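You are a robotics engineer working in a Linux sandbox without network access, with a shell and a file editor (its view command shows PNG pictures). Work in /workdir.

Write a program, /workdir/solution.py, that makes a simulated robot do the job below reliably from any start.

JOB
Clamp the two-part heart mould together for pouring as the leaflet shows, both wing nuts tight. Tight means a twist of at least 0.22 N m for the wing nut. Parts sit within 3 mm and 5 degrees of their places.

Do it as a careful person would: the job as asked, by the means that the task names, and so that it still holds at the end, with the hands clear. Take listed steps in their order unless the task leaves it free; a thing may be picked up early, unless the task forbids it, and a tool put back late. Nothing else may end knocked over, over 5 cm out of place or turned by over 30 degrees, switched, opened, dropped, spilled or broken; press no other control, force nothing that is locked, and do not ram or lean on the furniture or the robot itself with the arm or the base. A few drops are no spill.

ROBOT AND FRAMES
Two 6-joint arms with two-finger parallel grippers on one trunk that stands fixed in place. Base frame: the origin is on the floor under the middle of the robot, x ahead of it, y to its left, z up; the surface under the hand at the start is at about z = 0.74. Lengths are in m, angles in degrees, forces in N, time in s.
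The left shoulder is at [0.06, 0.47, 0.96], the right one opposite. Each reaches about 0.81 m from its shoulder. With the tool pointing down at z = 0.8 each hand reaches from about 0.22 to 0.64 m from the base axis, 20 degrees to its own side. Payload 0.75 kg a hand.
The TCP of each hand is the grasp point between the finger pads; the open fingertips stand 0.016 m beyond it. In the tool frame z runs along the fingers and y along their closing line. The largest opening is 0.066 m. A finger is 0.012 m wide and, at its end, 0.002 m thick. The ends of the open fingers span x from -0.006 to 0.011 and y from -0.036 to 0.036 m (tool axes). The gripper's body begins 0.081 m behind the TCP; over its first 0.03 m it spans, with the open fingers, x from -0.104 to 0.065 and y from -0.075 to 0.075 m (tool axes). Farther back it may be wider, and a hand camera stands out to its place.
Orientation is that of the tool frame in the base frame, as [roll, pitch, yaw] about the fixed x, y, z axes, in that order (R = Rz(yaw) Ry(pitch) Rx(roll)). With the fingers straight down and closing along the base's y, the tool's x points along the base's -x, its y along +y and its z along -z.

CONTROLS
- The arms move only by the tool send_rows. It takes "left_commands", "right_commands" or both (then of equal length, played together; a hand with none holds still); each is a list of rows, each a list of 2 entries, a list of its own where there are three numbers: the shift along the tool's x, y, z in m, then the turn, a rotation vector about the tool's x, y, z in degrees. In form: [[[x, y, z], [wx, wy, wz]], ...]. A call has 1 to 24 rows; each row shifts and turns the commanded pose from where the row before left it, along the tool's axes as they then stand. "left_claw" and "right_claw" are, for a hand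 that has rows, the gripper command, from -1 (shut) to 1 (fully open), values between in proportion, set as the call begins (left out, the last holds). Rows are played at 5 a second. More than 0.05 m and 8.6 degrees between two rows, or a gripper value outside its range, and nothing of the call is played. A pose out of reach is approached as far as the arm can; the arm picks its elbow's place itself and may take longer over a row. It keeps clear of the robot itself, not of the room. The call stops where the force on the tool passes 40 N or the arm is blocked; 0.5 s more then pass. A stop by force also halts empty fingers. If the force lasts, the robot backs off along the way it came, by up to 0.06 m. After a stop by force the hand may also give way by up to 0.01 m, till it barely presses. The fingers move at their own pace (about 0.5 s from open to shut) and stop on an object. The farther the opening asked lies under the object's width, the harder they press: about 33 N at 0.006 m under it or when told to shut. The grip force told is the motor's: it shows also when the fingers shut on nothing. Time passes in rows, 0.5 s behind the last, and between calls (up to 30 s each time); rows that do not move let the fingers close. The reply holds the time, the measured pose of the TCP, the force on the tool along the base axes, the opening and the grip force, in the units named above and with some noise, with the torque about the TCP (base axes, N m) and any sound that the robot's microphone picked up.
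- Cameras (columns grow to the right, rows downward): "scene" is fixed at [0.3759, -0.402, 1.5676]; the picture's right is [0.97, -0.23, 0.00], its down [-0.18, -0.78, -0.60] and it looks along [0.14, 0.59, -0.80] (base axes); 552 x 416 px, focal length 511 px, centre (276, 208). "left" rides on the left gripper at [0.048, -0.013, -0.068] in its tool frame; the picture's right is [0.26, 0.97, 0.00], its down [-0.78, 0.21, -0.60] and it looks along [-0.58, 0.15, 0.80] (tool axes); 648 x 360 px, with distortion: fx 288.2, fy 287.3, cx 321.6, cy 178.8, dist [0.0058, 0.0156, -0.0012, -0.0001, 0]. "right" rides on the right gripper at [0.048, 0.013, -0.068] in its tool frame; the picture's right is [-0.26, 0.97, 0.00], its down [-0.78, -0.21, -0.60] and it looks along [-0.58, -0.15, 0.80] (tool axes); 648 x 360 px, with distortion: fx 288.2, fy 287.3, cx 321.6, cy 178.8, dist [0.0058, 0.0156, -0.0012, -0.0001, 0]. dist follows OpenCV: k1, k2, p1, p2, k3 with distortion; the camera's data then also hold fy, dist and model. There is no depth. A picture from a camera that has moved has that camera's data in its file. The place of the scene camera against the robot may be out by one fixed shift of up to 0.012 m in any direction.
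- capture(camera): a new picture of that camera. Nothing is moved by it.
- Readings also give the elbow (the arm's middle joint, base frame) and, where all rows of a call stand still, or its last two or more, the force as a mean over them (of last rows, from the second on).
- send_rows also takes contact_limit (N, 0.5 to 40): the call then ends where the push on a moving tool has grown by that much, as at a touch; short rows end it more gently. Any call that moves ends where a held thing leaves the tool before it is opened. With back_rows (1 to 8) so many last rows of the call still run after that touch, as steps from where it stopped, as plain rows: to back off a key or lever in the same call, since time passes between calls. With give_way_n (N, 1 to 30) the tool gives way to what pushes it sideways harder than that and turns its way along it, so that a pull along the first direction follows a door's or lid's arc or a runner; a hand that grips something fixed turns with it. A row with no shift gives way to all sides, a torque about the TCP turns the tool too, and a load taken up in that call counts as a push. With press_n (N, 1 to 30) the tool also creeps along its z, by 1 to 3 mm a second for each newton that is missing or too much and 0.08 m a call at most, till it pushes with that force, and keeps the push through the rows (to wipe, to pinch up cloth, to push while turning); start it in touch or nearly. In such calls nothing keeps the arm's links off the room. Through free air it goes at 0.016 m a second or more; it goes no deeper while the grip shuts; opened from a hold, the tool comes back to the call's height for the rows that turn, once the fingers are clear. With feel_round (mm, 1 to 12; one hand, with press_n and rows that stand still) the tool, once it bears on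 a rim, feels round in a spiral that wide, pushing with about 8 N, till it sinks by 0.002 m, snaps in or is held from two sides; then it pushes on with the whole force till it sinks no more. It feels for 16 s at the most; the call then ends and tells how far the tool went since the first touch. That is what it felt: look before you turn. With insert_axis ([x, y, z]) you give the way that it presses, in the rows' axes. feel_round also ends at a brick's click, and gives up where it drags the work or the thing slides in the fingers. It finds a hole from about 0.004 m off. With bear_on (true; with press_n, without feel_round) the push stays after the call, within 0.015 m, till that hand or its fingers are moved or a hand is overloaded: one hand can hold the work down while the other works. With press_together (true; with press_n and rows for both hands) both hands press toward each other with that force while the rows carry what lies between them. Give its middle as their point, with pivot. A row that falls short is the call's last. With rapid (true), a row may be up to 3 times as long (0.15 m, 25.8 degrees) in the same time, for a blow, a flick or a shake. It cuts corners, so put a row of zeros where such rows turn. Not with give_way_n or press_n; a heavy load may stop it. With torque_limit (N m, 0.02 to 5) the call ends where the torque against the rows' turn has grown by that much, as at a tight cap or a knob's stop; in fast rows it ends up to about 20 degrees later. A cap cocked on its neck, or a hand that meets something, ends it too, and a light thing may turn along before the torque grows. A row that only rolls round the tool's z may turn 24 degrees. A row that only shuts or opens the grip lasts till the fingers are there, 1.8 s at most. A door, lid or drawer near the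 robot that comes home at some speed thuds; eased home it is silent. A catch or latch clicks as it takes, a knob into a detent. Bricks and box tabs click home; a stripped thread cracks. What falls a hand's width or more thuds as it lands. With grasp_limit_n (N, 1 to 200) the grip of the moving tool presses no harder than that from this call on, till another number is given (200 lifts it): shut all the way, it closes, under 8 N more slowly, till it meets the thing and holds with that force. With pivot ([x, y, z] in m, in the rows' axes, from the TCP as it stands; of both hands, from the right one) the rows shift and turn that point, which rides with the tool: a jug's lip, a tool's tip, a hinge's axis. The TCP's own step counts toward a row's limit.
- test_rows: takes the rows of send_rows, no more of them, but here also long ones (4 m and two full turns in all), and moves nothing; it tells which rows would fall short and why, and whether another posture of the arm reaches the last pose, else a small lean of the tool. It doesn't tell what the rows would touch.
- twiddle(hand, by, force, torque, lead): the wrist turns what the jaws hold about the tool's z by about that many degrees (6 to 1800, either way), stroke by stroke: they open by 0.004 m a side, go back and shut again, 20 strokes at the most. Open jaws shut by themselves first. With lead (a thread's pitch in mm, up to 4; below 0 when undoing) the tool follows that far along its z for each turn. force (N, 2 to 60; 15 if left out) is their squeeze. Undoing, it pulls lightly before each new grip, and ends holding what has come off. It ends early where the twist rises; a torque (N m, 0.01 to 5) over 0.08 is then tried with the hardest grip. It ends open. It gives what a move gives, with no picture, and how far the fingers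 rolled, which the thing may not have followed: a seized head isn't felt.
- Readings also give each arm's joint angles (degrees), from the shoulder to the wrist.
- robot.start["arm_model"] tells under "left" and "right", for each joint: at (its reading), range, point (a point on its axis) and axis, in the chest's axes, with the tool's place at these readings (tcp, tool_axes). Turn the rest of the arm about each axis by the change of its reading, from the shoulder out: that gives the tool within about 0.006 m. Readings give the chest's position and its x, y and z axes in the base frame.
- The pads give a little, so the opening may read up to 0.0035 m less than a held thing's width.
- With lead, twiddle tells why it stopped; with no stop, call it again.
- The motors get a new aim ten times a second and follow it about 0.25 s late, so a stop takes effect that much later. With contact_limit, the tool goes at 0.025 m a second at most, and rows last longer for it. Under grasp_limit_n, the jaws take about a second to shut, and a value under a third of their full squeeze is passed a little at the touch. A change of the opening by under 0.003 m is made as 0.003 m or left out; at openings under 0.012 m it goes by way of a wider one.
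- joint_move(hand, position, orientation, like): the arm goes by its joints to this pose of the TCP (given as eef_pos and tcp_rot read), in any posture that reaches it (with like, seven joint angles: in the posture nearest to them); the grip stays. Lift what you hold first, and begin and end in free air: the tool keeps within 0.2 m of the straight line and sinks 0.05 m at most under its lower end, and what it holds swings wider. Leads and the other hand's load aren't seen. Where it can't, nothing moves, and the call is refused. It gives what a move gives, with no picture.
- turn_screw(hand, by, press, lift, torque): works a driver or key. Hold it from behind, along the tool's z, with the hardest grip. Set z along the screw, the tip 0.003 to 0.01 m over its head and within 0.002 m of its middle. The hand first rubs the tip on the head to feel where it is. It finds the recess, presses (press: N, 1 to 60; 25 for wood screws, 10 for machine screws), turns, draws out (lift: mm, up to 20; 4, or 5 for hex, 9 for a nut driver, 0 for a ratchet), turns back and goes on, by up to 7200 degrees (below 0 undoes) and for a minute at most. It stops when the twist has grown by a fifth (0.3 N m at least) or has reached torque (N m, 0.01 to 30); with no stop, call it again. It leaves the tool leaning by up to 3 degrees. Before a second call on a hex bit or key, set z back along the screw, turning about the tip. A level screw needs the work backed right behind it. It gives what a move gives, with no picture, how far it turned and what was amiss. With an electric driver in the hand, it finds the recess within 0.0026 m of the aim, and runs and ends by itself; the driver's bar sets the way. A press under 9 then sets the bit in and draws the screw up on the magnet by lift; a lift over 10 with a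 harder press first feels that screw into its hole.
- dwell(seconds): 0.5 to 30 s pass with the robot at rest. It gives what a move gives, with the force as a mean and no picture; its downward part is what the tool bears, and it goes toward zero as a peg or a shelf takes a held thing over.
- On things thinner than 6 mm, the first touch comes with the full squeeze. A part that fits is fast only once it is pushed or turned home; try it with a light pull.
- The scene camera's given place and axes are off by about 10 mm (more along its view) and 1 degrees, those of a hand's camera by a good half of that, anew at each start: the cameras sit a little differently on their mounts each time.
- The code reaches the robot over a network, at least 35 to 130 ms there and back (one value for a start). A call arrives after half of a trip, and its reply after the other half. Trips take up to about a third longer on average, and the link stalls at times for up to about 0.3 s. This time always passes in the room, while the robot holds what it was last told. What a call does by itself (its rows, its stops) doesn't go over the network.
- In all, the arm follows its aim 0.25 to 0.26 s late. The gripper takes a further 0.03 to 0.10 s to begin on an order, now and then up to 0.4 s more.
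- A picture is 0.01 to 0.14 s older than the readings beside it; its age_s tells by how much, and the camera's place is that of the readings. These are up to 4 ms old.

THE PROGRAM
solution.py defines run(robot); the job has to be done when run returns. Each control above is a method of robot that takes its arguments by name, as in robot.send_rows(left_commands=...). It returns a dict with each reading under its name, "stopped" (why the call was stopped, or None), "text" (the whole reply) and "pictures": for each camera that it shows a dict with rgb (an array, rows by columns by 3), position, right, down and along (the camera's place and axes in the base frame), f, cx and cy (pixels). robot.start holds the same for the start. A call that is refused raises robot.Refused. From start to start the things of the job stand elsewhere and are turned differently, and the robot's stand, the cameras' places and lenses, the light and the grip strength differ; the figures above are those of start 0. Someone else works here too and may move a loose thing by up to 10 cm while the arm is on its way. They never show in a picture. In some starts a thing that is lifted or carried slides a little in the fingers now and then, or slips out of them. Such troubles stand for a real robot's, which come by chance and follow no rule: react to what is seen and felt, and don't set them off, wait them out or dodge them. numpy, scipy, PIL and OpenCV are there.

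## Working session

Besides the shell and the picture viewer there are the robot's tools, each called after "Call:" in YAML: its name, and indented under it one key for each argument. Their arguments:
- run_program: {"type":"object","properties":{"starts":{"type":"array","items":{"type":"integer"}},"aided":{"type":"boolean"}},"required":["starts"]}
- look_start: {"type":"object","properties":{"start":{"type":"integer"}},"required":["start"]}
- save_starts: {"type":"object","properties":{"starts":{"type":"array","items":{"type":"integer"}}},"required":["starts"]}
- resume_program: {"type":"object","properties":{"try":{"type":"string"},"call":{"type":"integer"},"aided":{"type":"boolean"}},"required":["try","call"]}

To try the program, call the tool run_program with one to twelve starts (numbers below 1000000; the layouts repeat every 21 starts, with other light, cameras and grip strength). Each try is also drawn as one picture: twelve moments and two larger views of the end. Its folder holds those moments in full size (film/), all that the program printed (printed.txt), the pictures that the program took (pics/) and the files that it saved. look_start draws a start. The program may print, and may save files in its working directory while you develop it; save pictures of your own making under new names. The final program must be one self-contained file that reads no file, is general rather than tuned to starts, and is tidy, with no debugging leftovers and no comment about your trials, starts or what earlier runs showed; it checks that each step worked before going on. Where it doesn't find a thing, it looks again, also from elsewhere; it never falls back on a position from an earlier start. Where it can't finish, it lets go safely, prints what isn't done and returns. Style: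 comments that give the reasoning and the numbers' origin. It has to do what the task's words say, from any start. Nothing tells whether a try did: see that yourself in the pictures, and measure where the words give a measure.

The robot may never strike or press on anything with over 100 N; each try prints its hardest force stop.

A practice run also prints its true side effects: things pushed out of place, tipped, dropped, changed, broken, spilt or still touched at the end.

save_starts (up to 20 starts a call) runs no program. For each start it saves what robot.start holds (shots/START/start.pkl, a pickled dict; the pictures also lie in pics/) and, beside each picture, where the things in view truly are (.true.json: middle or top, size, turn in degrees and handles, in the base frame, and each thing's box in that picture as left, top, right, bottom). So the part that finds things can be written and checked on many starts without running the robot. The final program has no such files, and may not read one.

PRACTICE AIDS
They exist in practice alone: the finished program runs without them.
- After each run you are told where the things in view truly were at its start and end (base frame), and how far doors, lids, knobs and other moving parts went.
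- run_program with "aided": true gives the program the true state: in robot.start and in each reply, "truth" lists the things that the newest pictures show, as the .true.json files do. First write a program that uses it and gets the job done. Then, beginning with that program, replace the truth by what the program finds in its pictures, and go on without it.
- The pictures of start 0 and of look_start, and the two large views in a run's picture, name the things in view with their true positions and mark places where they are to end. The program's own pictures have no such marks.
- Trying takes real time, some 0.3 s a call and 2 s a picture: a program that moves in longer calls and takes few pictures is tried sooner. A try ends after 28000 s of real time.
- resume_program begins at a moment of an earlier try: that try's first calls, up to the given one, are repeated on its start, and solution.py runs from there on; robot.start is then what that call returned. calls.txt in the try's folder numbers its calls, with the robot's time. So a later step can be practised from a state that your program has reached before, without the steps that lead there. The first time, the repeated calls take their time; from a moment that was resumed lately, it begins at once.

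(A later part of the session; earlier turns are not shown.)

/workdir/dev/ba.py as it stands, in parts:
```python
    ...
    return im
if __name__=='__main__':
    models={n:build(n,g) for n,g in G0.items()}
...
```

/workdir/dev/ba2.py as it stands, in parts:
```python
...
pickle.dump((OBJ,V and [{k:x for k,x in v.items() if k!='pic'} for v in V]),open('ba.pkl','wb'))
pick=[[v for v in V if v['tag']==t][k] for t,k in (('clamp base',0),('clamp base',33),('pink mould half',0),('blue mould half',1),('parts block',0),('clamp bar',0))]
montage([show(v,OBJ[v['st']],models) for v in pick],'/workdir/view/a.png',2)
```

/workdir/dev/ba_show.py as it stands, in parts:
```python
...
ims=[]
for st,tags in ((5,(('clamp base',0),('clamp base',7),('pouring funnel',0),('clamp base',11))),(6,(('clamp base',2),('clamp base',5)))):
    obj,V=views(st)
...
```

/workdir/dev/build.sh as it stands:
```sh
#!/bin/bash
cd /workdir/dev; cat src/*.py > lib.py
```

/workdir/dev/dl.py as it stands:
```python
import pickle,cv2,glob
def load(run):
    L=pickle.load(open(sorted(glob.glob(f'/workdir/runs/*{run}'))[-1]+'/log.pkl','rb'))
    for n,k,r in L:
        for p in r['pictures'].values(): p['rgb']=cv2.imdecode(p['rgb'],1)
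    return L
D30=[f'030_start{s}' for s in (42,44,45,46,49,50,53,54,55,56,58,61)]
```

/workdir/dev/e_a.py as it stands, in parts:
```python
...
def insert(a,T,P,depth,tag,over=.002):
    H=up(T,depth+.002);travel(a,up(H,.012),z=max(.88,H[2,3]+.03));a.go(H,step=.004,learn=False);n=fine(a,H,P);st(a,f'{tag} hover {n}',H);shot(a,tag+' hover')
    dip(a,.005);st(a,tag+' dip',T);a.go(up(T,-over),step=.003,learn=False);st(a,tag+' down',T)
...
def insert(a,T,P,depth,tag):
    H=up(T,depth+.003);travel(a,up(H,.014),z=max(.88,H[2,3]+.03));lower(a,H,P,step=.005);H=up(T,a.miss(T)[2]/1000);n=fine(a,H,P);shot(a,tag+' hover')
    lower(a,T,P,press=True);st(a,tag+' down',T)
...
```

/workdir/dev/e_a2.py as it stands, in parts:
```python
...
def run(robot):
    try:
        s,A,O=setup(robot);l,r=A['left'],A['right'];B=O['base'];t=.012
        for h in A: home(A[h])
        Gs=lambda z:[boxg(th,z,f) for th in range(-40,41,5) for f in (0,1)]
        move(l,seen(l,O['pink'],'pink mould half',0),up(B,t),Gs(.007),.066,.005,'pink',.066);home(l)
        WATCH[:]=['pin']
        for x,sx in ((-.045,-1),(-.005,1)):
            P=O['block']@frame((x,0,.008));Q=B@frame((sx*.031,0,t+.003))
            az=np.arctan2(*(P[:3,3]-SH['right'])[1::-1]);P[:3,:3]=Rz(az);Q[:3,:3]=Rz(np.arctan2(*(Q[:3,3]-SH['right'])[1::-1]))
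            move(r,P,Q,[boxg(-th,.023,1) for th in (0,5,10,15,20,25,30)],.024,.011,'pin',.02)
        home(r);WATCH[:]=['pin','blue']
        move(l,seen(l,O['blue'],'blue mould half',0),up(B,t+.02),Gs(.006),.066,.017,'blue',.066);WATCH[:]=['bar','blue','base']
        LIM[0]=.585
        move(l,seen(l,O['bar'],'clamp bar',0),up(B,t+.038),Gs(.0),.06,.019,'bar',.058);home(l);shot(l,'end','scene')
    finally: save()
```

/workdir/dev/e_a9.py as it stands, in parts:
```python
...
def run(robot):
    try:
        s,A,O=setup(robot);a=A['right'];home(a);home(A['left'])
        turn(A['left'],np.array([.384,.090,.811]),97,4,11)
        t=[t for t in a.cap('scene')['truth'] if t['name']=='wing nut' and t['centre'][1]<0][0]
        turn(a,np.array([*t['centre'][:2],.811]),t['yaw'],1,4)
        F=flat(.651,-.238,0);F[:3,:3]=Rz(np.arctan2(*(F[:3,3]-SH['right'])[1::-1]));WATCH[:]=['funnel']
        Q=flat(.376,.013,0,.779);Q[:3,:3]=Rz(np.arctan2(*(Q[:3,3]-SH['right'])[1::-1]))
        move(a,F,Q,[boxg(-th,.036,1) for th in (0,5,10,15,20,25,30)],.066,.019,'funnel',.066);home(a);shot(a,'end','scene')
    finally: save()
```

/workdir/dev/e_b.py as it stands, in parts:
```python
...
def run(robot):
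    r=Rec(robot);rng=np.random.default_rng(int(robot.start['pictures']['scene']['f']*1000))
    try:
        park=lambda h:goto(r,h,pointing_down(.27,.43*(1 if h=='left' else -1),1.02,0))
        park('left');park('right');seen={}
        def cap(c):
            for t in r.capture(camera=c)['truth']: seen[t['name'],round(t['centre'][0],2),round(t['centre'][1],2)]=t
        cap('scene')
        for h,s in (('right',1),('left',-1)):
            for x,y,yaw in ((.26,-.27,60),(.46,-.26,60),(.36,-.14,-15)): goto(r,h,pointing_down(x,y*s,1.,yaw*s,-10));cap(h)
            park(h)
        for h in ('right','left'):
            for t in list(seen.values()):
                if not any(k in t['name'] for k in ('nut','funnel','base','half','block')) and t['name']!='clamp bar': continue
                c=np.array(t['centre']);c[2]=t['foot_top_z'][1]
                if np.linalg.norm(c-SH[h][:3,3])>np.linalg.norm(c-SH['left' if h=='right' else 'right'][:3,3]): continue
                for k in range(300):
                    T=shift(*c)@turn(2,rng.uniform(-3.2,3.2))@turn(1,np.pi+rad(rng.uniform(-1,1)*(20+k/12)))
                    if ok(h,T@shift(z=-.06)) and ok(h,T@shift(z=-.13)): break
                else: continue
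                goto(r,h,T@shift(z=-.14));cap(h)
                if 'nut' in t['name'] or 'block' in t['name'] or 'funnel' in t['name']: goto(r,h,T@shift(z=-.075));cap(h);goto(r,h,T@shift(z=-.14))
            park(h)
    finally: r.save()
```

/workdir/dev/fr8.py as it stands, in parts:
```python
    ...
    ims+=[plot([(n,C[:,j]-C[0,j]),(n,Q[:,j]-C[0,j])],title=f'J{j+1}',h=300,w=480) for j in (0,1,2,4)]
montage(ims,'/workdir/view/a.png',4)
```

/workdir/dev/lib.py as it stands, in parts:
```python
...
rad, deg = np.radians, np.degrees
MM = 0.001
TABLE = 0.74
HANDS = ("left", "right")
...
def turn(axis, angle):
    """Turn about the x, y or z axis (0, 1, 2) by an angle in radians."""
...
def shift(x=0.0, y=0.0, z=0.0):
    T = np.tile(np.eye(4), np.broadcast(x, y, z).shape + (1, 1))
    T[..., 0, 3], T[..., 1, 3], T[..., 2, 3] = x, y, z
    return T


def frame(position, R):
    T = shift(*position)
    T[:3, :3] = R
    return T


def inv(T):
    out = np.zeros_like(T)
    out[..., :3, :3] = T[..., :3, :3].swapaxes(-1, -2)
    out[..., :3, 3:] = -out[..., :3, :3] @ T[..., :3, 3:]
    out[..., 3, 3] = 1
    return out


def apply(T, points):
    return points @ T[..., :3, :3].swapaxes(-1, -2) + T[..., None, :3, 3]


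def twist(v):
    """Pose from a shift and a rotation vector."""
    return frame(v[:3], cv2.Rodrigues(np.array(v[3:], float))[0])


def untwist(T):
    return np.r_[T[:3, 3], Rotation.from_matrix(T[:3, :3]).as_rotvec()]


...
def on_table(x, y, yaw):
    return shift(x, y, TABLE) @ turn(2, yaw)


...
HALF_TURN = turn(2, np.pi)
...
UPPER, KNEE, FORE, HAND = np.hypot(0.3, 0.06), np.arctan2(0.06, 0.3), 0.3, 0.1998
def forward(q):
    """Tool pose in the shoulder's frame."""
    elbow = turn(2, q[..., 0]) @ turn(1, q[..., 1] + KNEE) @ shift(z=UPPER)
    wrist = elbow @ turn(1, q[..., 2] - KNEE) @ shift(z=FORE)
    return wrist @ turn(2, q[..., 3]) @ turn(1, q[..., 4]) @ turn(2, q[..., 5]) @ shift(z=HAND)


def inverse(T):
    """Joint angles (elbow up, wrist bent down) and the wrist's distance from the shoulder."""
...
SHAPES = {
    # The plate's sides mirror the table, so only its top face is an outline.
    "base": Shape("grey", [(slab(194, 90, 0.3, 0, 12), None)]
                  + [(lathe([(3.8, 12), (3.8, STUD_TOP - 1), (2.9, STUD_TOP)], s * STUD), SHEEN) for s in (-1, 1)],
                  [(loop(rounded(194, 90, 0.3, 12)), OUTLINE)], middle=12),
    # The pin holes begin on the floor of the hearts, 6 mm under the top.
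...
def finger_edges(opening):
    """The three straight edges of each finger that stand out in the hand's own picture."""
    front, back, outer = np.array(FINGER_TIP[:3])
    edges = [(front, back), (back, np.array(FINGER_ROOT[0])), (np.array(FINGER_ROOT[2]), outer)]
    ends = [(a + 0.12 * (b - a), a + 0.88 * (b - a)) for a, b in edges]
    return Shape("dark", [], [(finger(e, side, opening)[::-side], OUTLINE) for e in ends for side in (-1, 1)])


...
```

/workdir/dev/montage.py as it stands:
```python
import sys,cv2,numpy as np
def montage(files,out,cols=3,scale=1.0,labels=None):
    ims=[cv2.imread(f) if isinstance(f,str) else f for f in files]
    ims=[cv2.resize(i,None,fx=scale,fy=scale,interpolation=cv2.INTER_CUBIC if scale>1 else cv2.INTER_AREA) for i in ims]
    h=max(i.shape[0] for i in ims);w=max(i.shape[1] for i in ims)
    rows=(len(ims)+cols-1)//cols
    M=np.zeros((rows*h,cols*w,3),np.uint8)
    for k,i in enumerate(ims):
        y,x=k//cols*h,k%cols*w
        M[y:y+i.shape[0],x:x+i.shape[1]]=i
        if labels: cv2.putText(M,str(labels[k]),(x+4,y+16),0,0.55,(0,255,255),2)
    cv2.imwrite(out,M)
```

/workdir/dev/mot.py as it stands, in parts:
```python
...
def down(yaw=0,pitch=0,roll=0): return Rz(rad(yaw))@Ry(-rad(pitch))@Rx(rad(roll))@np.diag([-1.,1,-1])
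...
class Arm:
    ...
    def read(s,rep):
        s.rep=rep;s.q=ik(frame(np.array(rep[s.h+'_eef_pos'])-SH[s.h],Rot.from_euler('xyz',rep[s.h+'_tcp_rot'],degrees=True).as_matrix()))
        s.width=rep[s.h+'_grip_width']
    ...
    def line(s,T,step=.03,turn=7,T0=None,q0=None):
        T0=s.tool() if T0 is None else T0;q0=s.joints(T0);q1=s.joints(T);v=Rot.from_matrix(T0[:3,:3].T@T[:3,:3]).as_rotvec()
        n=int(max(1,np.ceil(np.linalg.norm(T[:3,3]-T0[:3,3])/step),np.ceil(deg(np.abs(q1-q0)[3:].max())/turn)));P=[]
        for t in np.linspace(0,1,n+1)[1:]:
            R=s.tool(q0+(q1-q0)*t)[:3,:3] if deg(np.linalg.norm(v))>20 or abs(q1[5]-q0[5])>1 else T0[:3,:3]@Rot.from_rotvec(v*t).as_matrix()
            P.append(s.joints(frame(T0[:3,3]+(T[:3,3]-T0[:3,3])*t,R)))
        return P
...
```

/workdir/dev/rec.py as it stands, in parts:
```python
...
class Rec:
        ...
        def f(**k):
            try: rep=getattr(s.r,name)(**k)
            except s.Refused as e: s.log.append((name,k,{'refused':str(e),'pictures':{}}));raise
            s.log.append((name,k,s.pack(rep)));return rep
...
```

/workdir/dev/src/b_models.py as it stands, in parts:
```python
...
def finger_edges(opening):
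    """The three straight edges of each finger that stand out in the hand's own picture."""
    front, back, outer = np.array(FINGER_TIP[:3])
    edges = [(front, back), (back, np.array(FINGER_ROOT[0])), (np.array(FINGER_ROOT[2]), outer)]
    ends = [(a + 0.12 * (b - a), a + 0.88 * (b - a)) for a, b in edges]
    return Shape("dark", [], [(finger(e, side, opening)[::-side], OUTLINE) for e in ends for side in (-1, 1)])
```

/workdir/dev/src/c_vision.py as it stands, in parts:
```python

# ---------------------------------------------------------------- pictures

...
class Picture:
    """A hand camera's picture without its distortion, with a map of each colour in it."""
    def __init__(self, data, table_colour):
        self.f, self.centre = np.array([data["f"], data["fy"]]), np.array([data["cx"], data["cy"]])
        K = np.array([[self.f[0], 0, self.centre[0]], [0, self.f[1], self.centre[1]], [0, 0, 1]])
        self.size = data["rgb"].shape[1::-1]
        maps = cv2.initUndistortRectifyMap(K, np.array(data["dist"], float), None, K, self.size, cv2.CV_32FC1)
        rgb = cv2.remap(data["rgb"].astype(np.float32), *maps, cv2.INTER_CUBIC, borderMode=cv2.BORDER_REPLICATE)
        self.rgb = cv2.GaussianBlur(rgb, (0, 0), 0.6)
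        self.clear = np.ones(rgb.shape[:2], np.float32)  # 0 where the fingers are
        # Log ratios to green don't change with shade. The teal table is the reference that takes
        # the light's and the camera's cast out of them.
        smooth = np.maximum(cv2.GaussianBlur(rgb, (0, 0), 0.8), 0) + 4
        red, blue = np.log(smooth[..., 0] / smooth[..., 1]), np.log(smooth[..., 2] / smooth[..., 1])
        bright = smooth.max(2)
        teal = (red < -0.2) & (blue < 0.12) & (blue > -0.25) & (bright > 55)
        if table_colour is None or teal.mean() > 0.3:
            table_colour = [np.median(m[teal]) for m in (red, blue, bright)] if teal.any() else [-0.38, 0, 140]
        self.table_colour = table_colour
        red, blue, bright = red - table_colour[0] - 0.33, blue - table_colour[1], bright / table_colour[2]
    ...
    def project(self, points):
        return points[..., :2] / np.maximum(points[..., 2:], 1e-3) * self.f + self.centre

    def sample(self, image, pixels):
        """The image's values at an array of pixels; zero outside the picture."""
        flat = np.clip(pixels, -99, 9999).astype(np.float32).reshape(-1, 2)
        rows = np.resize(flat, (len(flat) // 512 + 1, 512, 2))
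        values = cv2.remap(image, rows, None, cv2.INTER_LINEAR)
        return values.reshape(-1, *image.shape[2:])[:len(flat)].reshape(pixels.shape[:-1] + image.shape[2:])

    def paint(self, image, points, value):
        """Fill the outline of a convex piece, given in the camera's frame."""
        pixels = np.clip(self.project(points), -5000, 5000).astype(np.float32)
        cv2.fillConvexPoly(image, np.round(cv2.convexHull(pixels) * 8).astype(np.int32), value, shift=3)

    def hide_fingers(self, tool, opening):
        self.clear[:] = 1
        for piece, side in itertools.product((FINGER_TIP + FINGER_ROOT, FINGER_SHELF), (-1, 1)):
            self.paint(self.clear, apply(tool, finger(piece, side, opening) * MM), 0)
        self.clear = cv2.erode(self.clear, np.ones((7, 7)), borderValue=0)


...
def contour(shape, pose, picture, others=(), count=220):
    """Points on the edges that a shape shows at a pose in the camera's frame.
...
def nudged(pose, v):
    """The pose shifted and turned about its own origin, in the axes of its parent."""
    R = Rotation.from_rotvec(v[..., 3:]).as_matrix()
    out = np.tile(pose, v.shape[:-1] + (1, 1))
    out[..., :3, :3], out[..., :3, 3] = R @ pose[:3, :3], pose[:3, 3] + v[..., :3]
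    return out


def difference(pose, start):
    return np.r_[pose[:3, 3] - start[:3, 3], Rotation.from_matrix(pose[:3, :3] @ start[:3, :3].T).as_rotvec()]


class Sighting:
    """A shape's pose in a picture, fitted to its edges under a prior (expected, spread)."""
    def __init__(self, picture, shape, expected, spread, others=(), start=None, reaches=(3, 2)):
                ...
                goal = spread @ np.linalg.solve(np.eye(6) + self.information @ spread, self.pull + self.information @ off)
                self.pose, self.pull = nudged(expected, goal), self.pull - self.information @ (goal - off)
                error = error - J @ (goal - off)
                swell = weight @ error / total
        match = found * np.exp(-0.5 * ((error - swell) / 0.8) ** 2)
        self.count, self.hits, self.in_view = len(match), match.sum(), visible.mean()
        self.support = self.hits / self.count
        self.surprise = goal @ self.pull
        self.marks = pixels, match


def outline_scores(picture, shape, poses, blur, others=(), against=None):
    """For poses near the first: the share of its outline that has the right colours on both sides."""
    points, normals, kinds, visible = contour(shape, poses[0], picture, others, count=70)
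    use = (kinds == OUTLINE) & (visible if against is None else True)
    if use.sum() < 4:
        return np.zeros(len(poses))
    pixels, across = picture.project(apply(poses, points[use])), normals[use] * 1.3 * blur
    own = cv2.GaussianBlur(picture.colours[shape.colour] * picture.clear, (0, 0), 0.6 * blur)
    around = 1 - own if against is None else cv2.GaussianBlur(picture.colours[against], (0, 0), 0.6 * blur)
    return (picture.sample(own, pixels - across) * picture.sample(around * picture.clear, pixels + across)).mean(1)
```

```bash
cd /workdir/dev/src; cat > d_world.py <<'E'


# ---------------------------------------------------------------- what is known of the world

def spread(mm, degrees):
    """Variances of a shift and a turn, from their deviations (one or three numbers each)."""
    return np.r_[np.broadcast_to(mm, 3) * MM, rad(np.broadcast_to(degrees, 3))] ** 2


def kind_of(name):
    return name.split()[0]


def shape_of(name):
    return SHAPES[kind_of(name)]


def resting(kind, tilt, height=0.0):
    """A part tilted about its x, with its middle over the origin and its lowest point at a height."""
    shape, T = SHAPES[kind], turn(0, rad(tilt))
    return shift(0, -(T[1, :3] @ shape.middle), height - apply(T, shape.corners)[:, 2].min()) @ T


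# The ways in which a part can lie: as it is used, on its side, or upside down. The bar may lie on its rest.
RESTS = {kind: [resting(kind, tilt) for tilt in tilts] for kind, tilts in dict(
    base=[0], pink=[0], blue=[0], bar=[0], block=[0], pin=[0, 90], nut=[90, 0, 117, 180], funnel=[0, 65, 180]).items()}
RESTS["bar"].insert(0, shift(z=12 * MM))
ROUND = ("pin", "funnel")
PINS, NUTS = ("pin 1", "pin 2"), ("nut 1", "nut 2")
THINGS = ("base", "pink", "blue", "bar", "block", "funnel") + PINS + NUTS + ("rest",)
WORK_AREA = np.array([[0.16, -0.52], [0.80, 0.60]])

# The readings are off by a constant of each joint, a misplaced shoulder and a misplaced camera.
# What those don't explain (SLACK) changes as the arm moves. All are deviations measured over many postures.
JOINT_ERROR = rad([0.5, 0.3, 0.35, 1.8, 1.5, 2.5]) ** 2
SHOULDER_ERROR, MOUNT_ERROR, SLACK = spread([4, 3, 2], 0.3), spread([4, 4, 7], 0.45), spread(0.35, 0.13)
ON_TABLE, SHOVED = spread([40, 40, 0.2], [0.15, 0.15, 15]), spread([6, 6, 0.3], [0.3, 0.3, 7])
SLIPPED, ASKEW = spread([3, 0.2, 3], [0.5, 7, 0.5]), spread(3, 5)


class World:
    """One Kalman filter over the errors of both arms and the poses of all things.

    Each node has a pose in its parent's frame (the table, a hand or another thing) and six errors.
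    A sighting of a known thing thus also corrects the arm that carries the camera.
    """

    def __init__(self, shoulders, mounts):
        names = [f"{hand}{part}" for hand in HANDS for part in (" shoulder", " joints", "", " camera")] + list(THINGS)
        self.slot = {name: slice(6 * k, 6 * k + 6) for k, name in enumerate(names)}
        self.P = np.zeros((6 * len(names),) * 2)
        self.parent, self.pose = {}, {}
        self.q, self.offsets = {h: np.zeros(6) for h in HANDS}, {h: np.zeros(6) for h in HANDS}
        self.opening, self.table_colour = dict.fromkeys(HANDS, 0.066), dict.fromkeys(HANDS)
        self.doubted = []  # (kind, place) of look-alikes that a closer look has ruled out
        for hand in HANDS:
            self.put(hand + " shoulder", None, shoulders[hand], SHOULDER_ERROR)
            self.put(hand + " joints", hand + " shoulder", np.eye(4), JOINT_ERROR)
            self.put(hand, hand + " joints", np.eye(4), SLACK)
            self.put(hand + " camera", hand, mounts[hand], MOUNT_ERROR[[2, 1, 2, 3, 4, 5]])

    def put(self, name, parent, pose, variances):
        self.parent[name], self.pose[name] = parent, pose
        self.P[self.slot[name]] = self.P[:, self.slot[name]] = 0
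        self.loosen(name, variances)

    def loosen(self, name, variances):
        self.P[self.slot[name], self.slot[name]] += np.diag(variances)

    def forget(self, name):
        for child in [n for n, parent in self.parent.items() if parent == name]:
            self.forget(child)
        del self.parent[name], self.pose[name]

    def things(self):
        return [name for name in THINGS if name in self.pose]

    def locate(self, name):
        """Pose in the base frame, and how the errors move it (as a twist about the frame's origin)."""
        if name is None:
            return np.eye(4), np.zeros((6, len(self.P)))
        T, J = self.locate(self.parent[name])
        if name.endswith("joints"):
            hand = name.split()[0]
            q = self.q[hand] + self.offsets[hand]
            tool, shoulder = T @ forward(q), T[:3, 3]
            arm = T @ turn(2, q[0])
            elbow, wrist = arm @ turn(1, q[1] + KNEE) @ shift(z=UPPER), tool @ shift(z=-HAND) @ turn(2, -q[5])
            axes = np.array([arm[:3, 2], arm[:3, 1], arm[:3, 1], (arm @ turn(1, q[1] + q[2]))[:3, 2], wrist[:3, 1], wrist[:3, 2]])
            J[:, self.slot[name]] = np.c_[np.cross([shoulder, shoulder, elbow[:3, 3]] + [wrist[:3, 3]] * 3, axes), axes].T
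            return tool, J
        R, T = T[:3, :3], T @ self.pose[name]
        J[:, self.slot[name]] = np.block([[R, np.cross(T[:3, 3], R.T).T], [np.zeros((3, 3)), R]])
        return T, J

    def where(self, name):
        return self.locate(name)[0]

    def relative(self, viewer, name):
        """A node's pose in another's frame, and how the errors nudge it."""
        (A, JA), (B, JB) = self.locate(viewer), self.locate(name)
        J = JB - JA
        return inv(A) @ B, np.vstack([A[:3, :3].T @ (J[:3] + np.cross(J[3:].T, B[:3, 3]).T), A[:3, :3].T @ J[3:]])

    def attach(self, name, parent):
        """Let a thing move with another parent from now on, where it is."""
        pose, J = self.relative(parent, name)
        F = np.eye(len(self.P))
        F[self.slot[name]] = J
        self.P, self.parent[name], self.pose[name] = F @ self.P @ F.T, parent, pose

    def settle(self, name, pose, held, variances):
        """Contact sets some of a thing's six coordinates (`held`) to those of a pose, and disturbs them all."""
        self.pose[name] = nudged(self.pose[name], difference(pose, self.pose[name]) * held)
        index = np.arange(len(self.P))[self.slot[name]][np.array(held, bool)]
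        self.P[index] = self.P[:, index] = 0
        self.loosen(name, variances)

    def moved(self, hand, q):
        keep, slot = np.exp(-np.linalg.norm(q - self.q[hand]) / 0.4), self.slot[hand]
        self.q[hand], self.pose[hand] = q, twist(untwist(self.pose[hand]) * keep)
        self.P[slot] *= keep
        self.P[:, slot] *= keep
        self.loosen(hand, SLACK * (1 - keep**2))

    def joints_for(self, hand, tool):
        """The joint readings at which the tool truly has these poses, and the wrist's reach there."""
        q, reach = inverse(inv(self.pose[hand + " shoulder"]) @ tool @ inv(self.pose[hand]))
        return q - self.offsets[hand], reach

    def tool_at(self, hand, q):
        return self.pose[hand + " shoulder"] @ forward(q + self.offsets[hand]) @ self.pose[hand]

    def fuse(self, camera, name, sighting, floor):
        """Iterated Kalman update. `floor` is the error of a sighting that no number of edges averages out."""
        soften = np.linalg.inv(np.eye(6) + sighting.information @ floor)
        information, pull = soften @ sighting.information, soften @ sighting.pull
        poses, offsets, x = dict(self.pose), dict(self.offsets), np.zeros(len(self.P))
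        for _ in range(3):
            pose, J = self.relative(camera, name)
            gain = self.P @ J.T @ np.linalg.inv(np.eye(6) + information @ J @ self.P @ J.T)
            x = gain @ (pull + information @ (difference(sighting.pose, pose) + J @ x))
            self.pose = {n: nudged(T, x[self.slot[n]]) for n, T in poses.items()}
            self.offsets = {h: offsets[h] + x[self.slot[h + " joints"]] for h in HANDS}
        self.P -= gain @ information @ J @ self.P
        self.P = (self.P + self.P.T) / 2

    # ------------------------------------------------------------ looking

    def see(self, hand, data, wanted=()):
        """Update everything that a picture shows, and search it for the wanted things that are missing."""
        picture, camera = Picture(data, self.table_colour[hand]), hand + " camera"
        self.table_colour[hand] = picture.table_colour
        if hand not in [self.parent[name] for name in self.things()]:
            self.calibrate(picture, hand)
        picture.hide_fingers(inv(self.pose[camera]), self.opening[hand])
        picture.sightings = {}
        for name in THINGS:
            if name in self.pose and shape_of(name).colour:
                self.follow(picture, camera, name)
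            elif name in wanted:
                self.discover(picture, camera, name)
        return picture

    def sight(self, picture, camera, name, shape, extra=0.0):
        """The best fit of a node within what is known of its pose, widened by `extra` variances of its own."""
        expected, J = self.relative(camera, name)
        own, pixel = J[:, self.slot[name]], np.linalg.norm(expected[:3, 3]) / picture.f[0]
        floor = np.diag(spread(0.2 * pixel / MM, 0.12))
        doubt = J @ self.P @ J.T + (own * extra) @ own.T + floor
        others = self.neighbours(camera, name) if name in THINGS else ()
        root = np.linalg.cholesky(doubt)
        blur = (np.linalg.norm(root[:3]) + shape.radius * np.linalg.norm(root[3:])) / pixel / 3
        start, rng = expected, np.random.default_rng(0)
        while blur > 0.8:  # narrow the search down, from blurred colour maps to sharp ones
            tries = nudged(start, np.vstack([np.zeros(6), rng.normal(size=(500, 6)) @ root.T]))
            start = tries[outline_scores(picture, shape, tries, np.clip(round(blur), 1, 6), others).argmax()]
            root, blur = root / 3, blur / 3
        sighting = Sighting(picture, shape, expected, doubt, others, start)
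        sighting.floor = floor
        return sighting

    def neighbours(self, camera, name):
        """The things that may hide a part of this one."""
        eye, out = inv(self.where(camera)), []
        middle = apply(eye @ self.where(name), shape_of(name).middle[None])[0]
        for other in self.things():
            if other != name and shape_of(other).colour:
                T = eye @ self.where(other)
                centre = apply(T, shape_of(other).middle[None])[0]
                nearest = middle * np.clip(centre @ middle / (middle @ middle), 0, 1)
                if np.linalg.norm(centre - nearest) < shape_of(name).radius + shape_of(other).radius:
                    out.append((shape_of(other), T))
        return out

    def calibrate(self, picture, hand):
        """The fingers in the picture tell where the camera sits on the hand."""
        sighting = self.sight(picture, hand + " camera", hand, finger_edges(self.opening[hand]))
        if sighting.support > 0.55 and sighting.surprise < 30:
            self.fuse(hand + " camera", hand, sighting, sighting.floor)

    def follow(self, picture, camera, name):
        shape, parent = shape_of(name), self.parent[name]
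        middle = apply(self.relative(camera, name)[0], shape.middle[None])[0]
        margin = (shape.radius + 0.02) / max(middle[2], 0.01) * picture.f
        if middle[2] < 0.03 or (np.abs(picture.project(middle) - picture.centre) > picture.centre + margin).any():
            return
        # Beside the place where it is expected, try one that a push or a slip may have left it in.
        upset = SLIPPED if parent in HANDS else ASKEW if parent else SHOVED
        sighting, other = self.sight(picture, camera, name, shape), self.sight(picture, camera, name, shape, upset)
        if other.support > 0.5 and other.hits > 1.12 * sighting.hits + 6 or sighting.surprise > 30:
            sighting = other
            if sighting.trusted():
                self.loosen(name, upset)
        if sighting.trusted():
            self.fuse(camera, name, sighting, sighting.floor)
        picture.sightings[name] = sighting

    def discover(self, picture, camera, name):
        """Try every way of lying on the table at each unexplained patch of the thing's colour."""
        kind, shape, eye = kind_of(name), shape_of(name), self.where(camera)
        mask = (picture.colours[shape.colour] * picture.clear > 0.5).astype(np.uint8)
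        for other in self.things():
            for V, _ in shape_of(other).pieces if shape_of(other).colour else ():
                picture.paint(mask, apply(inv(eye) @ self.where(other), V), 0)
        _, _, stats, centres = cv2.connectedComponentsWithStats(cv2.morphologyEx(mask, cv2.MORPH_CLOSE, np.ones((3, 3))))
        guesses = []
        for area, centre in zip(stats[1:, cv2.CC_STAT_AREA], centres[1:]):
            ray = eye[:3, :3] @ np.r_[(centre - picture.centre) / picture.f, 1]
            if ray[2] > -0.3:
                continue
            for rest in RESTS[kind]:
                depth = (TABLE + apply(rest, shape.middle[None])[0, 2] - eye[2, 3]) / ray[2]
                place, pixel = (eye[:3, 3] + depth * ray)[:2], depth / picture.f[0]
                if (not 0.3 < area * pixel**2 / AREA[kind] < 2.5 or (place < WORK_AREA[0]).any() or (place > WORK_AREA[1]).any()
                        or any(k == kind and np.linalg.norm(place - p) < 0.02 for k, p in self.doubted)):
                    continue
                blur = np.clip(round(shape.radius / pixel / 14), 1, 6)
                grid = np.array(list(itertools.product([0, -1, 1, -2, 2, -3, 3], repeat=2))) * 1.3 * blur * pixel
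                upright = rest[2, 2] ** 2 > 0.99
                yaws = [0] if upright and kind in ROUND else np.arange(0, 180 if upright else 360, 7.5 if upright else 15)
                for yaw in yaws:
                    poses = on_table(*(place + grid).T, rad(yaw)) @ rest
                    scores = outline_scores(picture, shape, inv(eye) @ poses, blur, against="table")
                    guesses.append((scores.max(), poses[scores.argmax()]))
        guesses = [pose for score, pose in sorted(guesses, key=lambda g: -g[0])[:4] if score > 0.25]
        if kind == "block":  # only its hole tells its ends apart
            guesses = [pose @ end for pose in guesses[:2] for end in (np.eye(4), HALF_TURN)]
        fits = []
        for pose in guesses:
            self.put(name, None, pose, ON_TABLE / [64, 64, 1, 1, 1, 9])
            fits.append((self.sight(picture, camera, name, shape), pose))
            self.forget(name)
        sighting, pose = max(fits, key=lambda fit: fit[0].support * fit[0].in_view, default=(None, None))
        if sighting and sighting.trusted() and sighting.support > 0.6 and sighting.in_view > 0.7:
            self.put(name, None, pose, ON_TABLE)
            self.fuse(camera, name, sighting, sighting.floor)
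            picture.sightings[name] = sighting
            if kind == "bar" and "rest" not in self.pose and pose[2, 3] > TABLE + 6 * MM:
                self.put("rest", name, shift(z=-12 * MM), spread(0.1, 0.1))
E
python3 - <<'E'
import re
p='/workdir/dev/src/c_vision.py';s=open(p).read()
s=s.replace('''        self.marks = pixels, match
''','''        self.marks = pixels, match

    def trusted(self):
        return self.support > 0.45 and self.hits > 14 and self.surprise < 30
''')
s=s.replace('''        self.clear = np.ones(rgb.shape[:2], np.float32)  # 0 where the fingers are
''','''        self.clear = np.ones(rgb.shape[:2], np.float32)  # 0 where the fingers are
        self.cache = {}
''')
s=s.replace('''        self.clear = cv2.erode(self.clear, np.ones((7, 7)), borderValue=0)
''','''        self.clear, self.cache = cv2.erode(self.clear, np.ones((7, 7)), borderValue=0), {}

    def blurred(self, colour, blur):
        if (colour, blur) not in self.cache:
            image = self.clear if colour is None else self.colours[colour] * self.clear
            self.cache[colour, blur] = cv2.GaussianBlur(image, (0, 0), 0.6 * blur)
        return self.cache[colour, blur]
''')
s=s.replace('''    own = cv2.GaussianBlur(picture.colours[shape.colour] * picture.clear, (0, 0), 0.6 * blur)
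    around = 1 - own if against is None else cv2.GaussianBlur(picture.colours[against], (0, 0), 0.6 * blur)
    return (picture.sample(own, pixels - across) * picture.sample(around * picture.clear, pixels + across)).mean(1)
''','''    own = picture.blurred(shape.colour, blur)
    outside = picture.sample(picture.blurred(against, blur), pixels + across)
    if against is None:
        outside -= picture.sample(own, pixels + across)
    return (picture.sample(own, pixels - across) * outside).mean(1)
''')
open(p,'w').write(s)
p='/workdir/dev/src/d_world.py';s=open(p).read()
s=s.replace('''ROUND = (''','''AREA = dict(base=17500e-6, pink=6600e-6, blue=6600e-6, bar=8200e-6, block=7500e-6, pin=160e-6, nut=350e-6, funnel=1800e-6)  # from above
ROUND = (''')
s=s.replace("MOUNT_ERROR[[2, 1, 2, 3, 4, 5]]","MOUNT_ERROR").replace("spread([4, 4, 7], 0.45)","spread([5, 4, 6], 0.45)")
open(p,'w').write(s)
E
cd ..; cat > tv.py <<'E'
# offline replay of the survey data
import sys,time,pickle
from lib import *
import dl
from montage import montage
np.set_printoptions(precision=2,suppress=True,linewidth=170)
NAME={'clamp base':'base','pink mould half':'pink','blue mould half':'blue','clamp bar':'bar','parts block':'block','pouring funnel':'funnel','wing nut':'nut','core pin':'pin'}
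def rpose(S,h): return frame(S[h+'_eef_pos'],Rotation.from_euler('xyz',S[h+'_tcp_rot'],degrees=True).as_matrix())
def cam(p): return frame(p['position'],Rotation.from_matrix(np.c_[p['right'],p['down'],p['along']]).as_matrix())
SH={'left':shift(.06,.47,.96),'right':shift(.06,-.47,.96)}
CEN=dict(base=34.5,pink=10,blue=9,bar=4,block=10,funnel=25,nut=10.5,pin=17)
def draw(pic,sc=1.0,label=''):
    im=cv2.resize(np.clip(pic.rgb[...,::-1]*(.6+.4*pic.clear[...,None]),0,255).astype(np.uint8),None,fx=sc,fy=sc,interpolation=cv2.INTER_CUBIC)
    for n,s in pic.sightings.items():
        if s.count:
            for u,m in zip(*s.marks): cv2.circle(im,tuple(np.round(((u+.5)*sc-.5)*8).astype(int)),6,(0,255,0) if m>.5 else (0,0,255),-1,cv2.LINE_AA,3)
            u=s.marks[0].mean(0)*sc;cv2.putText(im,f'{n} {s.support:.2f}',(int(u[0])-20,int(u[1])-15),0,.45,(0,255,255) if s.trusted() else (0,0,255),1)
    cv2.putText(im,label,(4,14),0,.5,(255,255,255),1);return im
def errs(W,truth):
    out={}
    for n in W.things():
        k=kind_of(n)
        if k=='rest': continue
        T=W.where(n);c=apply(T,np.array([[0,0,CEN[k]*MM]]))[0]
        C=[t for t in truth if NAME.get(t['name'])==k]
        if not C: continue
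        t=min(C,key=lambda t:np.linalg.norm(c-t['centre']));yaw=deg(np.arctan2(T[1,0],T[0,0]))
        per=360 if k in('block','nut') else 180
        out[n]=np.r_[(c-t['centre'])*1e3,0 if k in ROUND else (yaw-t['yaw']+per/2)%per-per/2,deg(np.arccos(min(T[2,2],1)))-t['tilt']]
    return out
def replay(run,show=None,verbose=False):
    L=dl.load(run);S=L[0][2];mounts={h:inv(rpose(S,h))@cam(S['pictures'][h]) for h in HANDS}
    W=World(SH,mounts);ims=[];truth={};t0=time.time();k=0
    for n,kw,r in L[1:]:
        for t in r.get('truth',[]): truth[t['name'],round(t['centre'][0],2),round(t['centre'][1],2)]=t
        for h in HANDS:
            if h in r['pictures']:
                p=r['pictures'][h];W.moved(h,inverse(inv(SH[h])@cam(p)@inv(mounts[h]))[0])
                pic=W.see(h,p,[n for n in THINGS if n not in PINS+('rest',)])
                if 'block' in W.pose and 'pin 1' not in W.pose:
                    for nm,x in zip(PINS,(-45,-5)): W.put(nm,'block',shift(x*MM,0,8*MM),spread([.3,.3,.2],[1,1,1]))
                if verbose: print(k,h,{n:(round(s.support,2),s.count,round(s.surprise)) for n,s in pic.sightings.items() if s.count})
                if k==5: first=errs(W,list(truth.values()))
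                ims.append(draw(pic,1,str(k)));k+=1
    e=errs(W,list(truth.values()))
    print(run,f'{(time.time()-t0)/k:.1f}s/pic','missing after survey',[n for n in THINGS[:-1] if n not in first],'end',[n for n in THINGS[:-1] if n not in e],'max',np.abs(np.array(list(e.values()))).max(0),{n:v for n,v in e.items() if np.abs(v).max()>2})
    if show: montage([ims[i] for i in show],'/workdir/view/a.png',3,.85)
    return W
if __name__=='__main__':
    if len(sys.argv)>1: replay('030_start'+sys.argv[1],eval(sys.argv[2]),True)
    else:
        for r in dl.D30: replay(r)
E
./build.sh; export OMP_NUM_THREADS=1; python3 tv.py 58 "range(12)"
```

```text
0 right {'base': (np.float64(0.77), 141, 2), 'bar': (np.float64(0.63), 120, 1)}
1 right {'base': (np.float64(0.78), 70, 4), 'bar': (np.float64(0.74), 188, 19), 'block': (np.float64(1.0), 198, 0), 'funnel': (np.float64(0.69), 76, 1), 'nut 1': (np.float64(0.64), 58, 1)}
2 right {'base': (np.float64(0.71), 28, 2), 'block': (np.float64(0.95), 179, 1), 'funnel': (np.float64(0.76), 77, 2), 'pin 1': (np.float64(0.93), 21, 1), 'pin 2': (np.float64(0.94), 20, 1), 'nut 1': (np.float64(0.75), 47, 0), 'nut 2': (np.float64(0.88), 38, 0)}
3 left {'base': (np.float64(0.79), 106, 7), 'pink': (np.float64(0.92), 173, 4), 'bar': (np.float64(0.26), 103, 4)}
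4 left {'base': (np.float64(0.7), 81, 1), 'pink': (np.float64(0.85), 94, 2), 'blue': (np.float64(0.93), 158, 5), 'bar': (np.float64(0.77), 179, 23), 'block': (np.float64(0.96), 87, 1), 'pin 1': (np.float64(0.94), 16, 0), 'pin 2': (np.float64(0.91), 13, 0), 'nut 1': (np.float64(0.8), 28, 1)}
5 left {'base': (np.float64(0.81), 28, 2), 'pink': (np.float64(0.95), 165, 2), 'blue': (np.float64(0.96), 159, 1), 'bar': (np.float64(0.64), 70, 2)}
6 right {'base': (np.float64(0.91), 142, 2), 'block': (np.float64(0.9), 32, 0), 'nut 1': (np.float64(0.65), 79, 0)}
7 right {'block': (np.float64(0.97), 92, 2), 'funnel': (np.float64(0.58), 76, 13)}
8 right {'block': (np.float64(0.92), 112, 2), 'funnel': (np.float64(0.88), 118, 9)}
9 right {'bar': (np.float64(0.71), 96, 4), 'nut 1': (np.float64(0.75), 85, 2), 'nut 2': (np.float64(0.86), 69, 2)}
10 right {'bar': (np.float64(0.52), 27, 7), 'nut 1': (np.float64(0.55), 151, 3), 'nut 2': (np.float64(0.76), 63, 0)}
11 right {'bar': (np.float64(0.48), 36, 5), 'block': (np.float64(0.93), 134, 1), 'funnel': (np.float64(0.21), 61, 3), 'pin 1': (np.float64(0.79), 8, 0), 'pin 2': (np.float64(0.8), 13, 0), 'nut 1': (np.float64(0.79), 100, 0), 'nut 2': (np.float64(0.77), 110, 3)}
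12 right {'nut 1': (np.float64(0.65), 120, 2), 'nut 2': (np.float64(0.74), 140, 1)}
13 right {'block': (np.float64(0.99), 157, 2), 'funnel': (np.float64(0.43), 25, 1), 'pin 2': (np.float64(0.87), 41, 1)}
14 right {'block': (np.float64(0.98), 170, 2), 'funnel': (np.float64(0.39), 30, 1), 'pin 1': (np.float64(0.92), 56, 0), 'pin 2': (np.float64(0.92), 51, 0)}
15 left {'pink': (np.float64(0.0), 145, 0), 'blue': (np.float64(0.0), 52, 0)}
16 left {'blue': (np.float64(0.92), 173, 1), 'bar': (np.float64(0.67), 70, 7)}
17 left {'base': (np.float64(0.06), 102, 2), 'pink': (np.float64(0.0), 76, 0), 'blue': (np.float64(0.13), 137, 2), 'bar': (np.float64(0.01), 122, 0), 'block': (np.float64(0.0), 14, 0), 'nut 1': (np.float64(0.29), 11, 2)}
030_start58 0.3s/pic missing after survey [] end [] max [ 4.39 12.4  10.1   0.93  1.16] {'base': array([-4.02, -5.15,  0.29,  0.1 ,  0.26]), 'pink': array([-4.39, -6.1 ,  0.02, -0.11,  0.01]), 'blue': array([-4.05, -5.1 , -0.07,  0.19,  0.05]), 'bar': array([  3.65, -12.4 , -10.1 ,   0.39,   1.16]), 'block': array([-4.33, -4.59, -0.02, -0.58,  0.15]), 'funnel': array([-4.16, -4.72, -0.17,  0.  ,  0.03]), 'pin 1': array([-3.5 , -4.63, -0.14,  0.  ,  0.55]), 'pin 2': array([-4.11, -4.62, -0.03,  0.  ,  0.69]), 'nut 1': array([-4.37, -5.57,  0.11, -0.93, -0.01]), 'nut 2': array([-4.17, -6.19, -0.05, -0.23,  0.  ])}
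```

View /workdir/view/a.png

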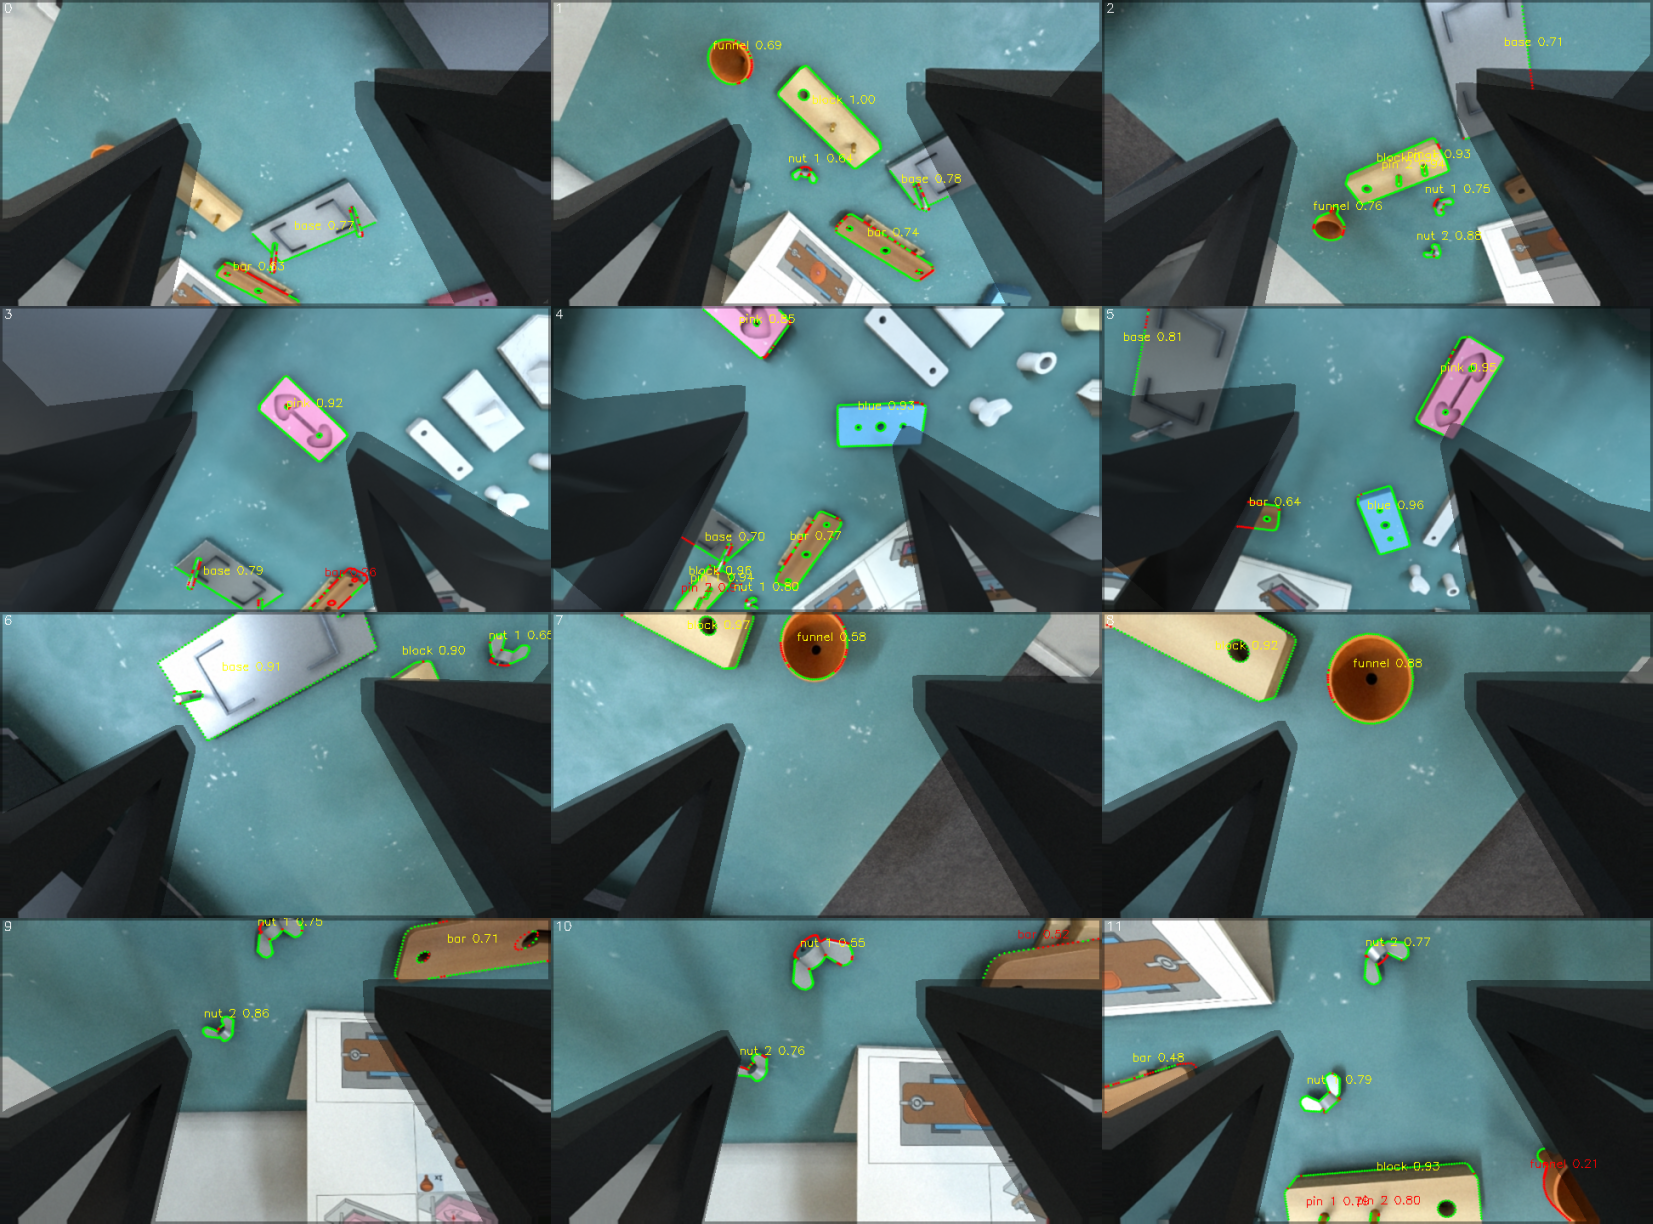

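```bash
cd /workdir/dev; cat > tf.py <<'E'
from tv import *
ims=[]
for run in dl.D30:
    L=dl.load(run);S=L[0][2];mounts={h:inv(rpose(S,h))@cam(S['pictures'][h]) for h in HANDS}
    W=World(SH,mounts)
    for h in HANDS:
        out=[]
        for p in [r['pictures'][h] for n,k,r in L[1:] if h in r['pictures']][:3]:
            pic=Picture(p,None);sh=finger_edges(.066);s=W.sight(pic,h+' camera',h,sh);pic.sightings={'f':s}
            out.append(np.r_[s.support,s.count,s.surprise,untwist(inv(mounts[h])@inv(s.pose))[:3]*1e3])
        print(run,h,*out)
        im=draw(pic)
        P,N,K,V=contour(sh,s.pose,pic)
        for u,n in list(zip(pic.project(apply(s.pose,P)),N))[::6]: cv2.line(im,tuple(u.astype(int)),tuple((u+10*n).astype(int)),(255,255,0))
        ims.append(im)
montage(ims[:4],'/workdir/view/a.png',2)
E
export OMP_NUM_THREADS=1; python3 tf.py | head -8
```

```text
030_start42 left [  0.02 220.     6.59  -8.12   6.03   6.56] [  0.03 220.     7.82 -10.66   1.97   5.35] [  0.05 220.     5.92  -7.68   5.49   6.12]
030_start42 right [  0.02 220.     7.64   9.24   4.75   7.49] [  0.02 220.     9.54  10.65   4.34   8.27] [  0.04 220.     2.29   5.14  -2.88  -1.48]
030_start44 left [  0.03 218.     4.62   6.43  -7.62  -2.07] [  0.03 220.     4.75   6.94  -7.1   -2.37] [  0.05 211.    11.71  -2.82 -15.41  -5.13]
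030_start44 right [  0.03 205.     3.8    0.35  -9.93  -0.8 ] [  0.05 202.     6.17   2.51 -12.42   2.44] [  0.06 191.    16.55  10.73  -6.95  16.78]
030_start45 left [  0.02 220.     5.02  -7.69   3.35   5.88] [  0.05 217.    12.49 -13.19  -4.93   2.92] [  0.02 209.    11.71 -10.85  -9.34   6.13]
030_start45 right [  0.02 220.     9.99  10.01   6.77   8.65] [  0.02 220.     9.86   9.48   7.92   8.36] [  0.05 218.     9.52  11.42  -1.8    7.34]
030_start46 left [  0.02 220.    12.46 -13.07   7.14   4.17] [  0.03 208.    14.37  -6.03   3.37  19.02] [  0.04 214.    14.58  -5.93   7.06  17.44]
030_start46 right [  0.03 220.     7.74   9.27   4.21   8.09] [  0.07 181.    21.62  10.92 -13.1   17.82] [  0.2  213.     0.48   1.12   0.38   0.69]
```

```bash
cd /workdir/dev; sed -i 's/\[::-side\], OUTLINE/[::side], OUTLINE/' src/b_models.py; ./build.sh; export OMP_NUM_THREADS=1; python3 tf.py
```

```text
030_start42 left [  0.94 220.     6.58   2.96  -0.24  -1.38] [  0.98 220.     6.89   2.94  -0.22  -1.37] [  0.99 220.     6.68   2.97  -0.22  -1.37]
030_start42 right [  0.93 220.     0.63  -0.73  -0.35  -3.16] [  0.99 220.     0.58  -0.77  -0.35  -3.17] [  0.79 220.     0.64  -0.73  -0.35  -3.14]
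030_start44 left [  0.92 220.     4.7   -6.08   0.93  -0.94] [  0.98 220.     4.5   -6.01   0.95  -1.  ] [  0.98 220.     4.57  -6.05   0.91  -0.96]
030_start44 right [  0.95 220.     7.52  -3.9    9.83   4.7 ] [  0.99 220.     7.35  -3.95   9.78   4.7 ] [  0.96 220.     7.39  -3.92   9.79   4.72]
030_start45 left [  0.94 207.    14.91   7.74  -2.13  10.59] [  0.97 207.    14.27   7.84  -2.17  10.6 ] [  0.97 206.    14.12   7.84  -2.17  10.62]
030_start45 right [  0.93 220.     3.76   0.32   3.91  -8.69] [  0.99 220.     3.89   0.38   3.93  -8.66] [  0.97 220.     3.82   0.39   3.92  -8.69]
030_start46 left [  0.91 220.     3.7   -3.3   -5.23  -2.72] [  0.99 220.     3.83  -3.    -5.17  -2.74] [  0.98 220.     3.79  -3.17  -5.19  -2.7 ]
030_start46 right [  0.93 220.     2.65  -2.85  -0.36  -6.74] [  0.88 220.     2.62  -2.82  -0.38  -6.78] [  0.98 220.     2.65  -2.84  -0.36  -6.78]
030_start49 left [  0.95 220.     5.02   7.49   3.83  -0.29] [  0.97 220.     5.12   7.61   3.82  -0.26] [  0.98 220.     5.08   7.52   3.82  -0.24]
030_start49 right [  0.93 220.     1.5    2.28   2.94   3.08] [  0.97 220.     1.51   2.33   2.97   3.06] [  0.99 220.     1.49   2.28   3.     3.02]
030_start50 left [  0.94 220.     4.3   -0.47  -5.4   -1.99] [  0.96 220.     4.49  -0.45  -5.37  -2.05] [  0.97 220.     4.26  -0.48  -5.4   -2.02]
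030_start50 right [  0.99 211.     6.85  -5.33  -2.08  11.34] [  0.98 211.     6.53  -5.2   -2.14  11.38] [  0.94 211.     6.89  -5.36  -2.11  11.39]
030_start53 left [  0.93 220.     2.55   2.47   0.62  -1.93] [  0.99 220.     2.76   2.55   0.69  -1.95] [  0.99 220.     2.68   2.5    0.66  -1.94]
030_start53 right [  0.91 220.     4.85  -3.81   6.12  -5.83] [  0.98 220.     4.67  -3.78   6.13  -5.79] [  0.98 220.     4.75  -3.8    6.13  -5.8 ]
030_start54 left [  0.93 220.     4.62  -2.19   4.43   8.75] [  0.98 220.     4.6   -2.18   4.43   8.76] [  0.99 220.     4.75  -2.24   4.44   8.79]
030_start54 right [  0.95 220.     0.7    1.77   1.02  -1.48] [  0.99 220.     0.71   1.79   1.07  -1.52] [  0.98 220.     0.71   1.73   1.04  -1.5 ]
030_start55 left [  0.93 220.     3.3    3.54   2.92   2.48] [  0.99 220.     3.57   3.58   2.94   2.51] [  0.99 220.     3.4    3.57   2.92   2.49]
030_start55 right [  0.96 220.     7.47  -2.05  -3.66 -11.52] [  0.99 220.     7.63  -2.07  -3.61 -11.53] [  0.99 220.     7.62  -2.18  -3.65 -11.56]
030_start56 left [  0.93 220.     3.    -0.98   6.68  -0.44] [  0.99 220.     2.95  -0.94   6.67  -0.41] [  0.99 220.     3.    -0.99   6.68  -0.44]
030_start56 right [  0.95 220.     4.86   1.96  -3.98  -8.46] [  0.98 220.     4.63   2.18  -3.99  -8.4 ] [  0.95 220.     4.75   1.99  -4.03  -8.46]
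030_start58 left [  0.93 220.     3.67  -1.48  -4.94  -5.27] [  0.99 220.     3.84  -1.42  -4.9   -5.28] [  0.98 220.     3.73  -1.51  -4.94  -5.27]
030_start58 right [  0.94 216.     7.92  -1.55   1.48  13.05] [  0.99 216.     8.11  -1.59   1.51  13.03] [  0.93 216.     7.96  -1.56   1.5   13.03]
030_start61 left [  0.92 220.     3.88   2.43   5.53  -7.56] [  0.99 220.     3.99   2.46   5.5   -7.54] [  0.99 220.     3.94   2.44   5.51  -7.53]
030_start61 right [  0.94 220.     3.97  -1.82  -4.4   -1.1 ] [  0.99 220.     4.14  -1.88  -4.35  -1.15] [  0.99 220.     3.94  -1.87  -4.39  -1.12]
```

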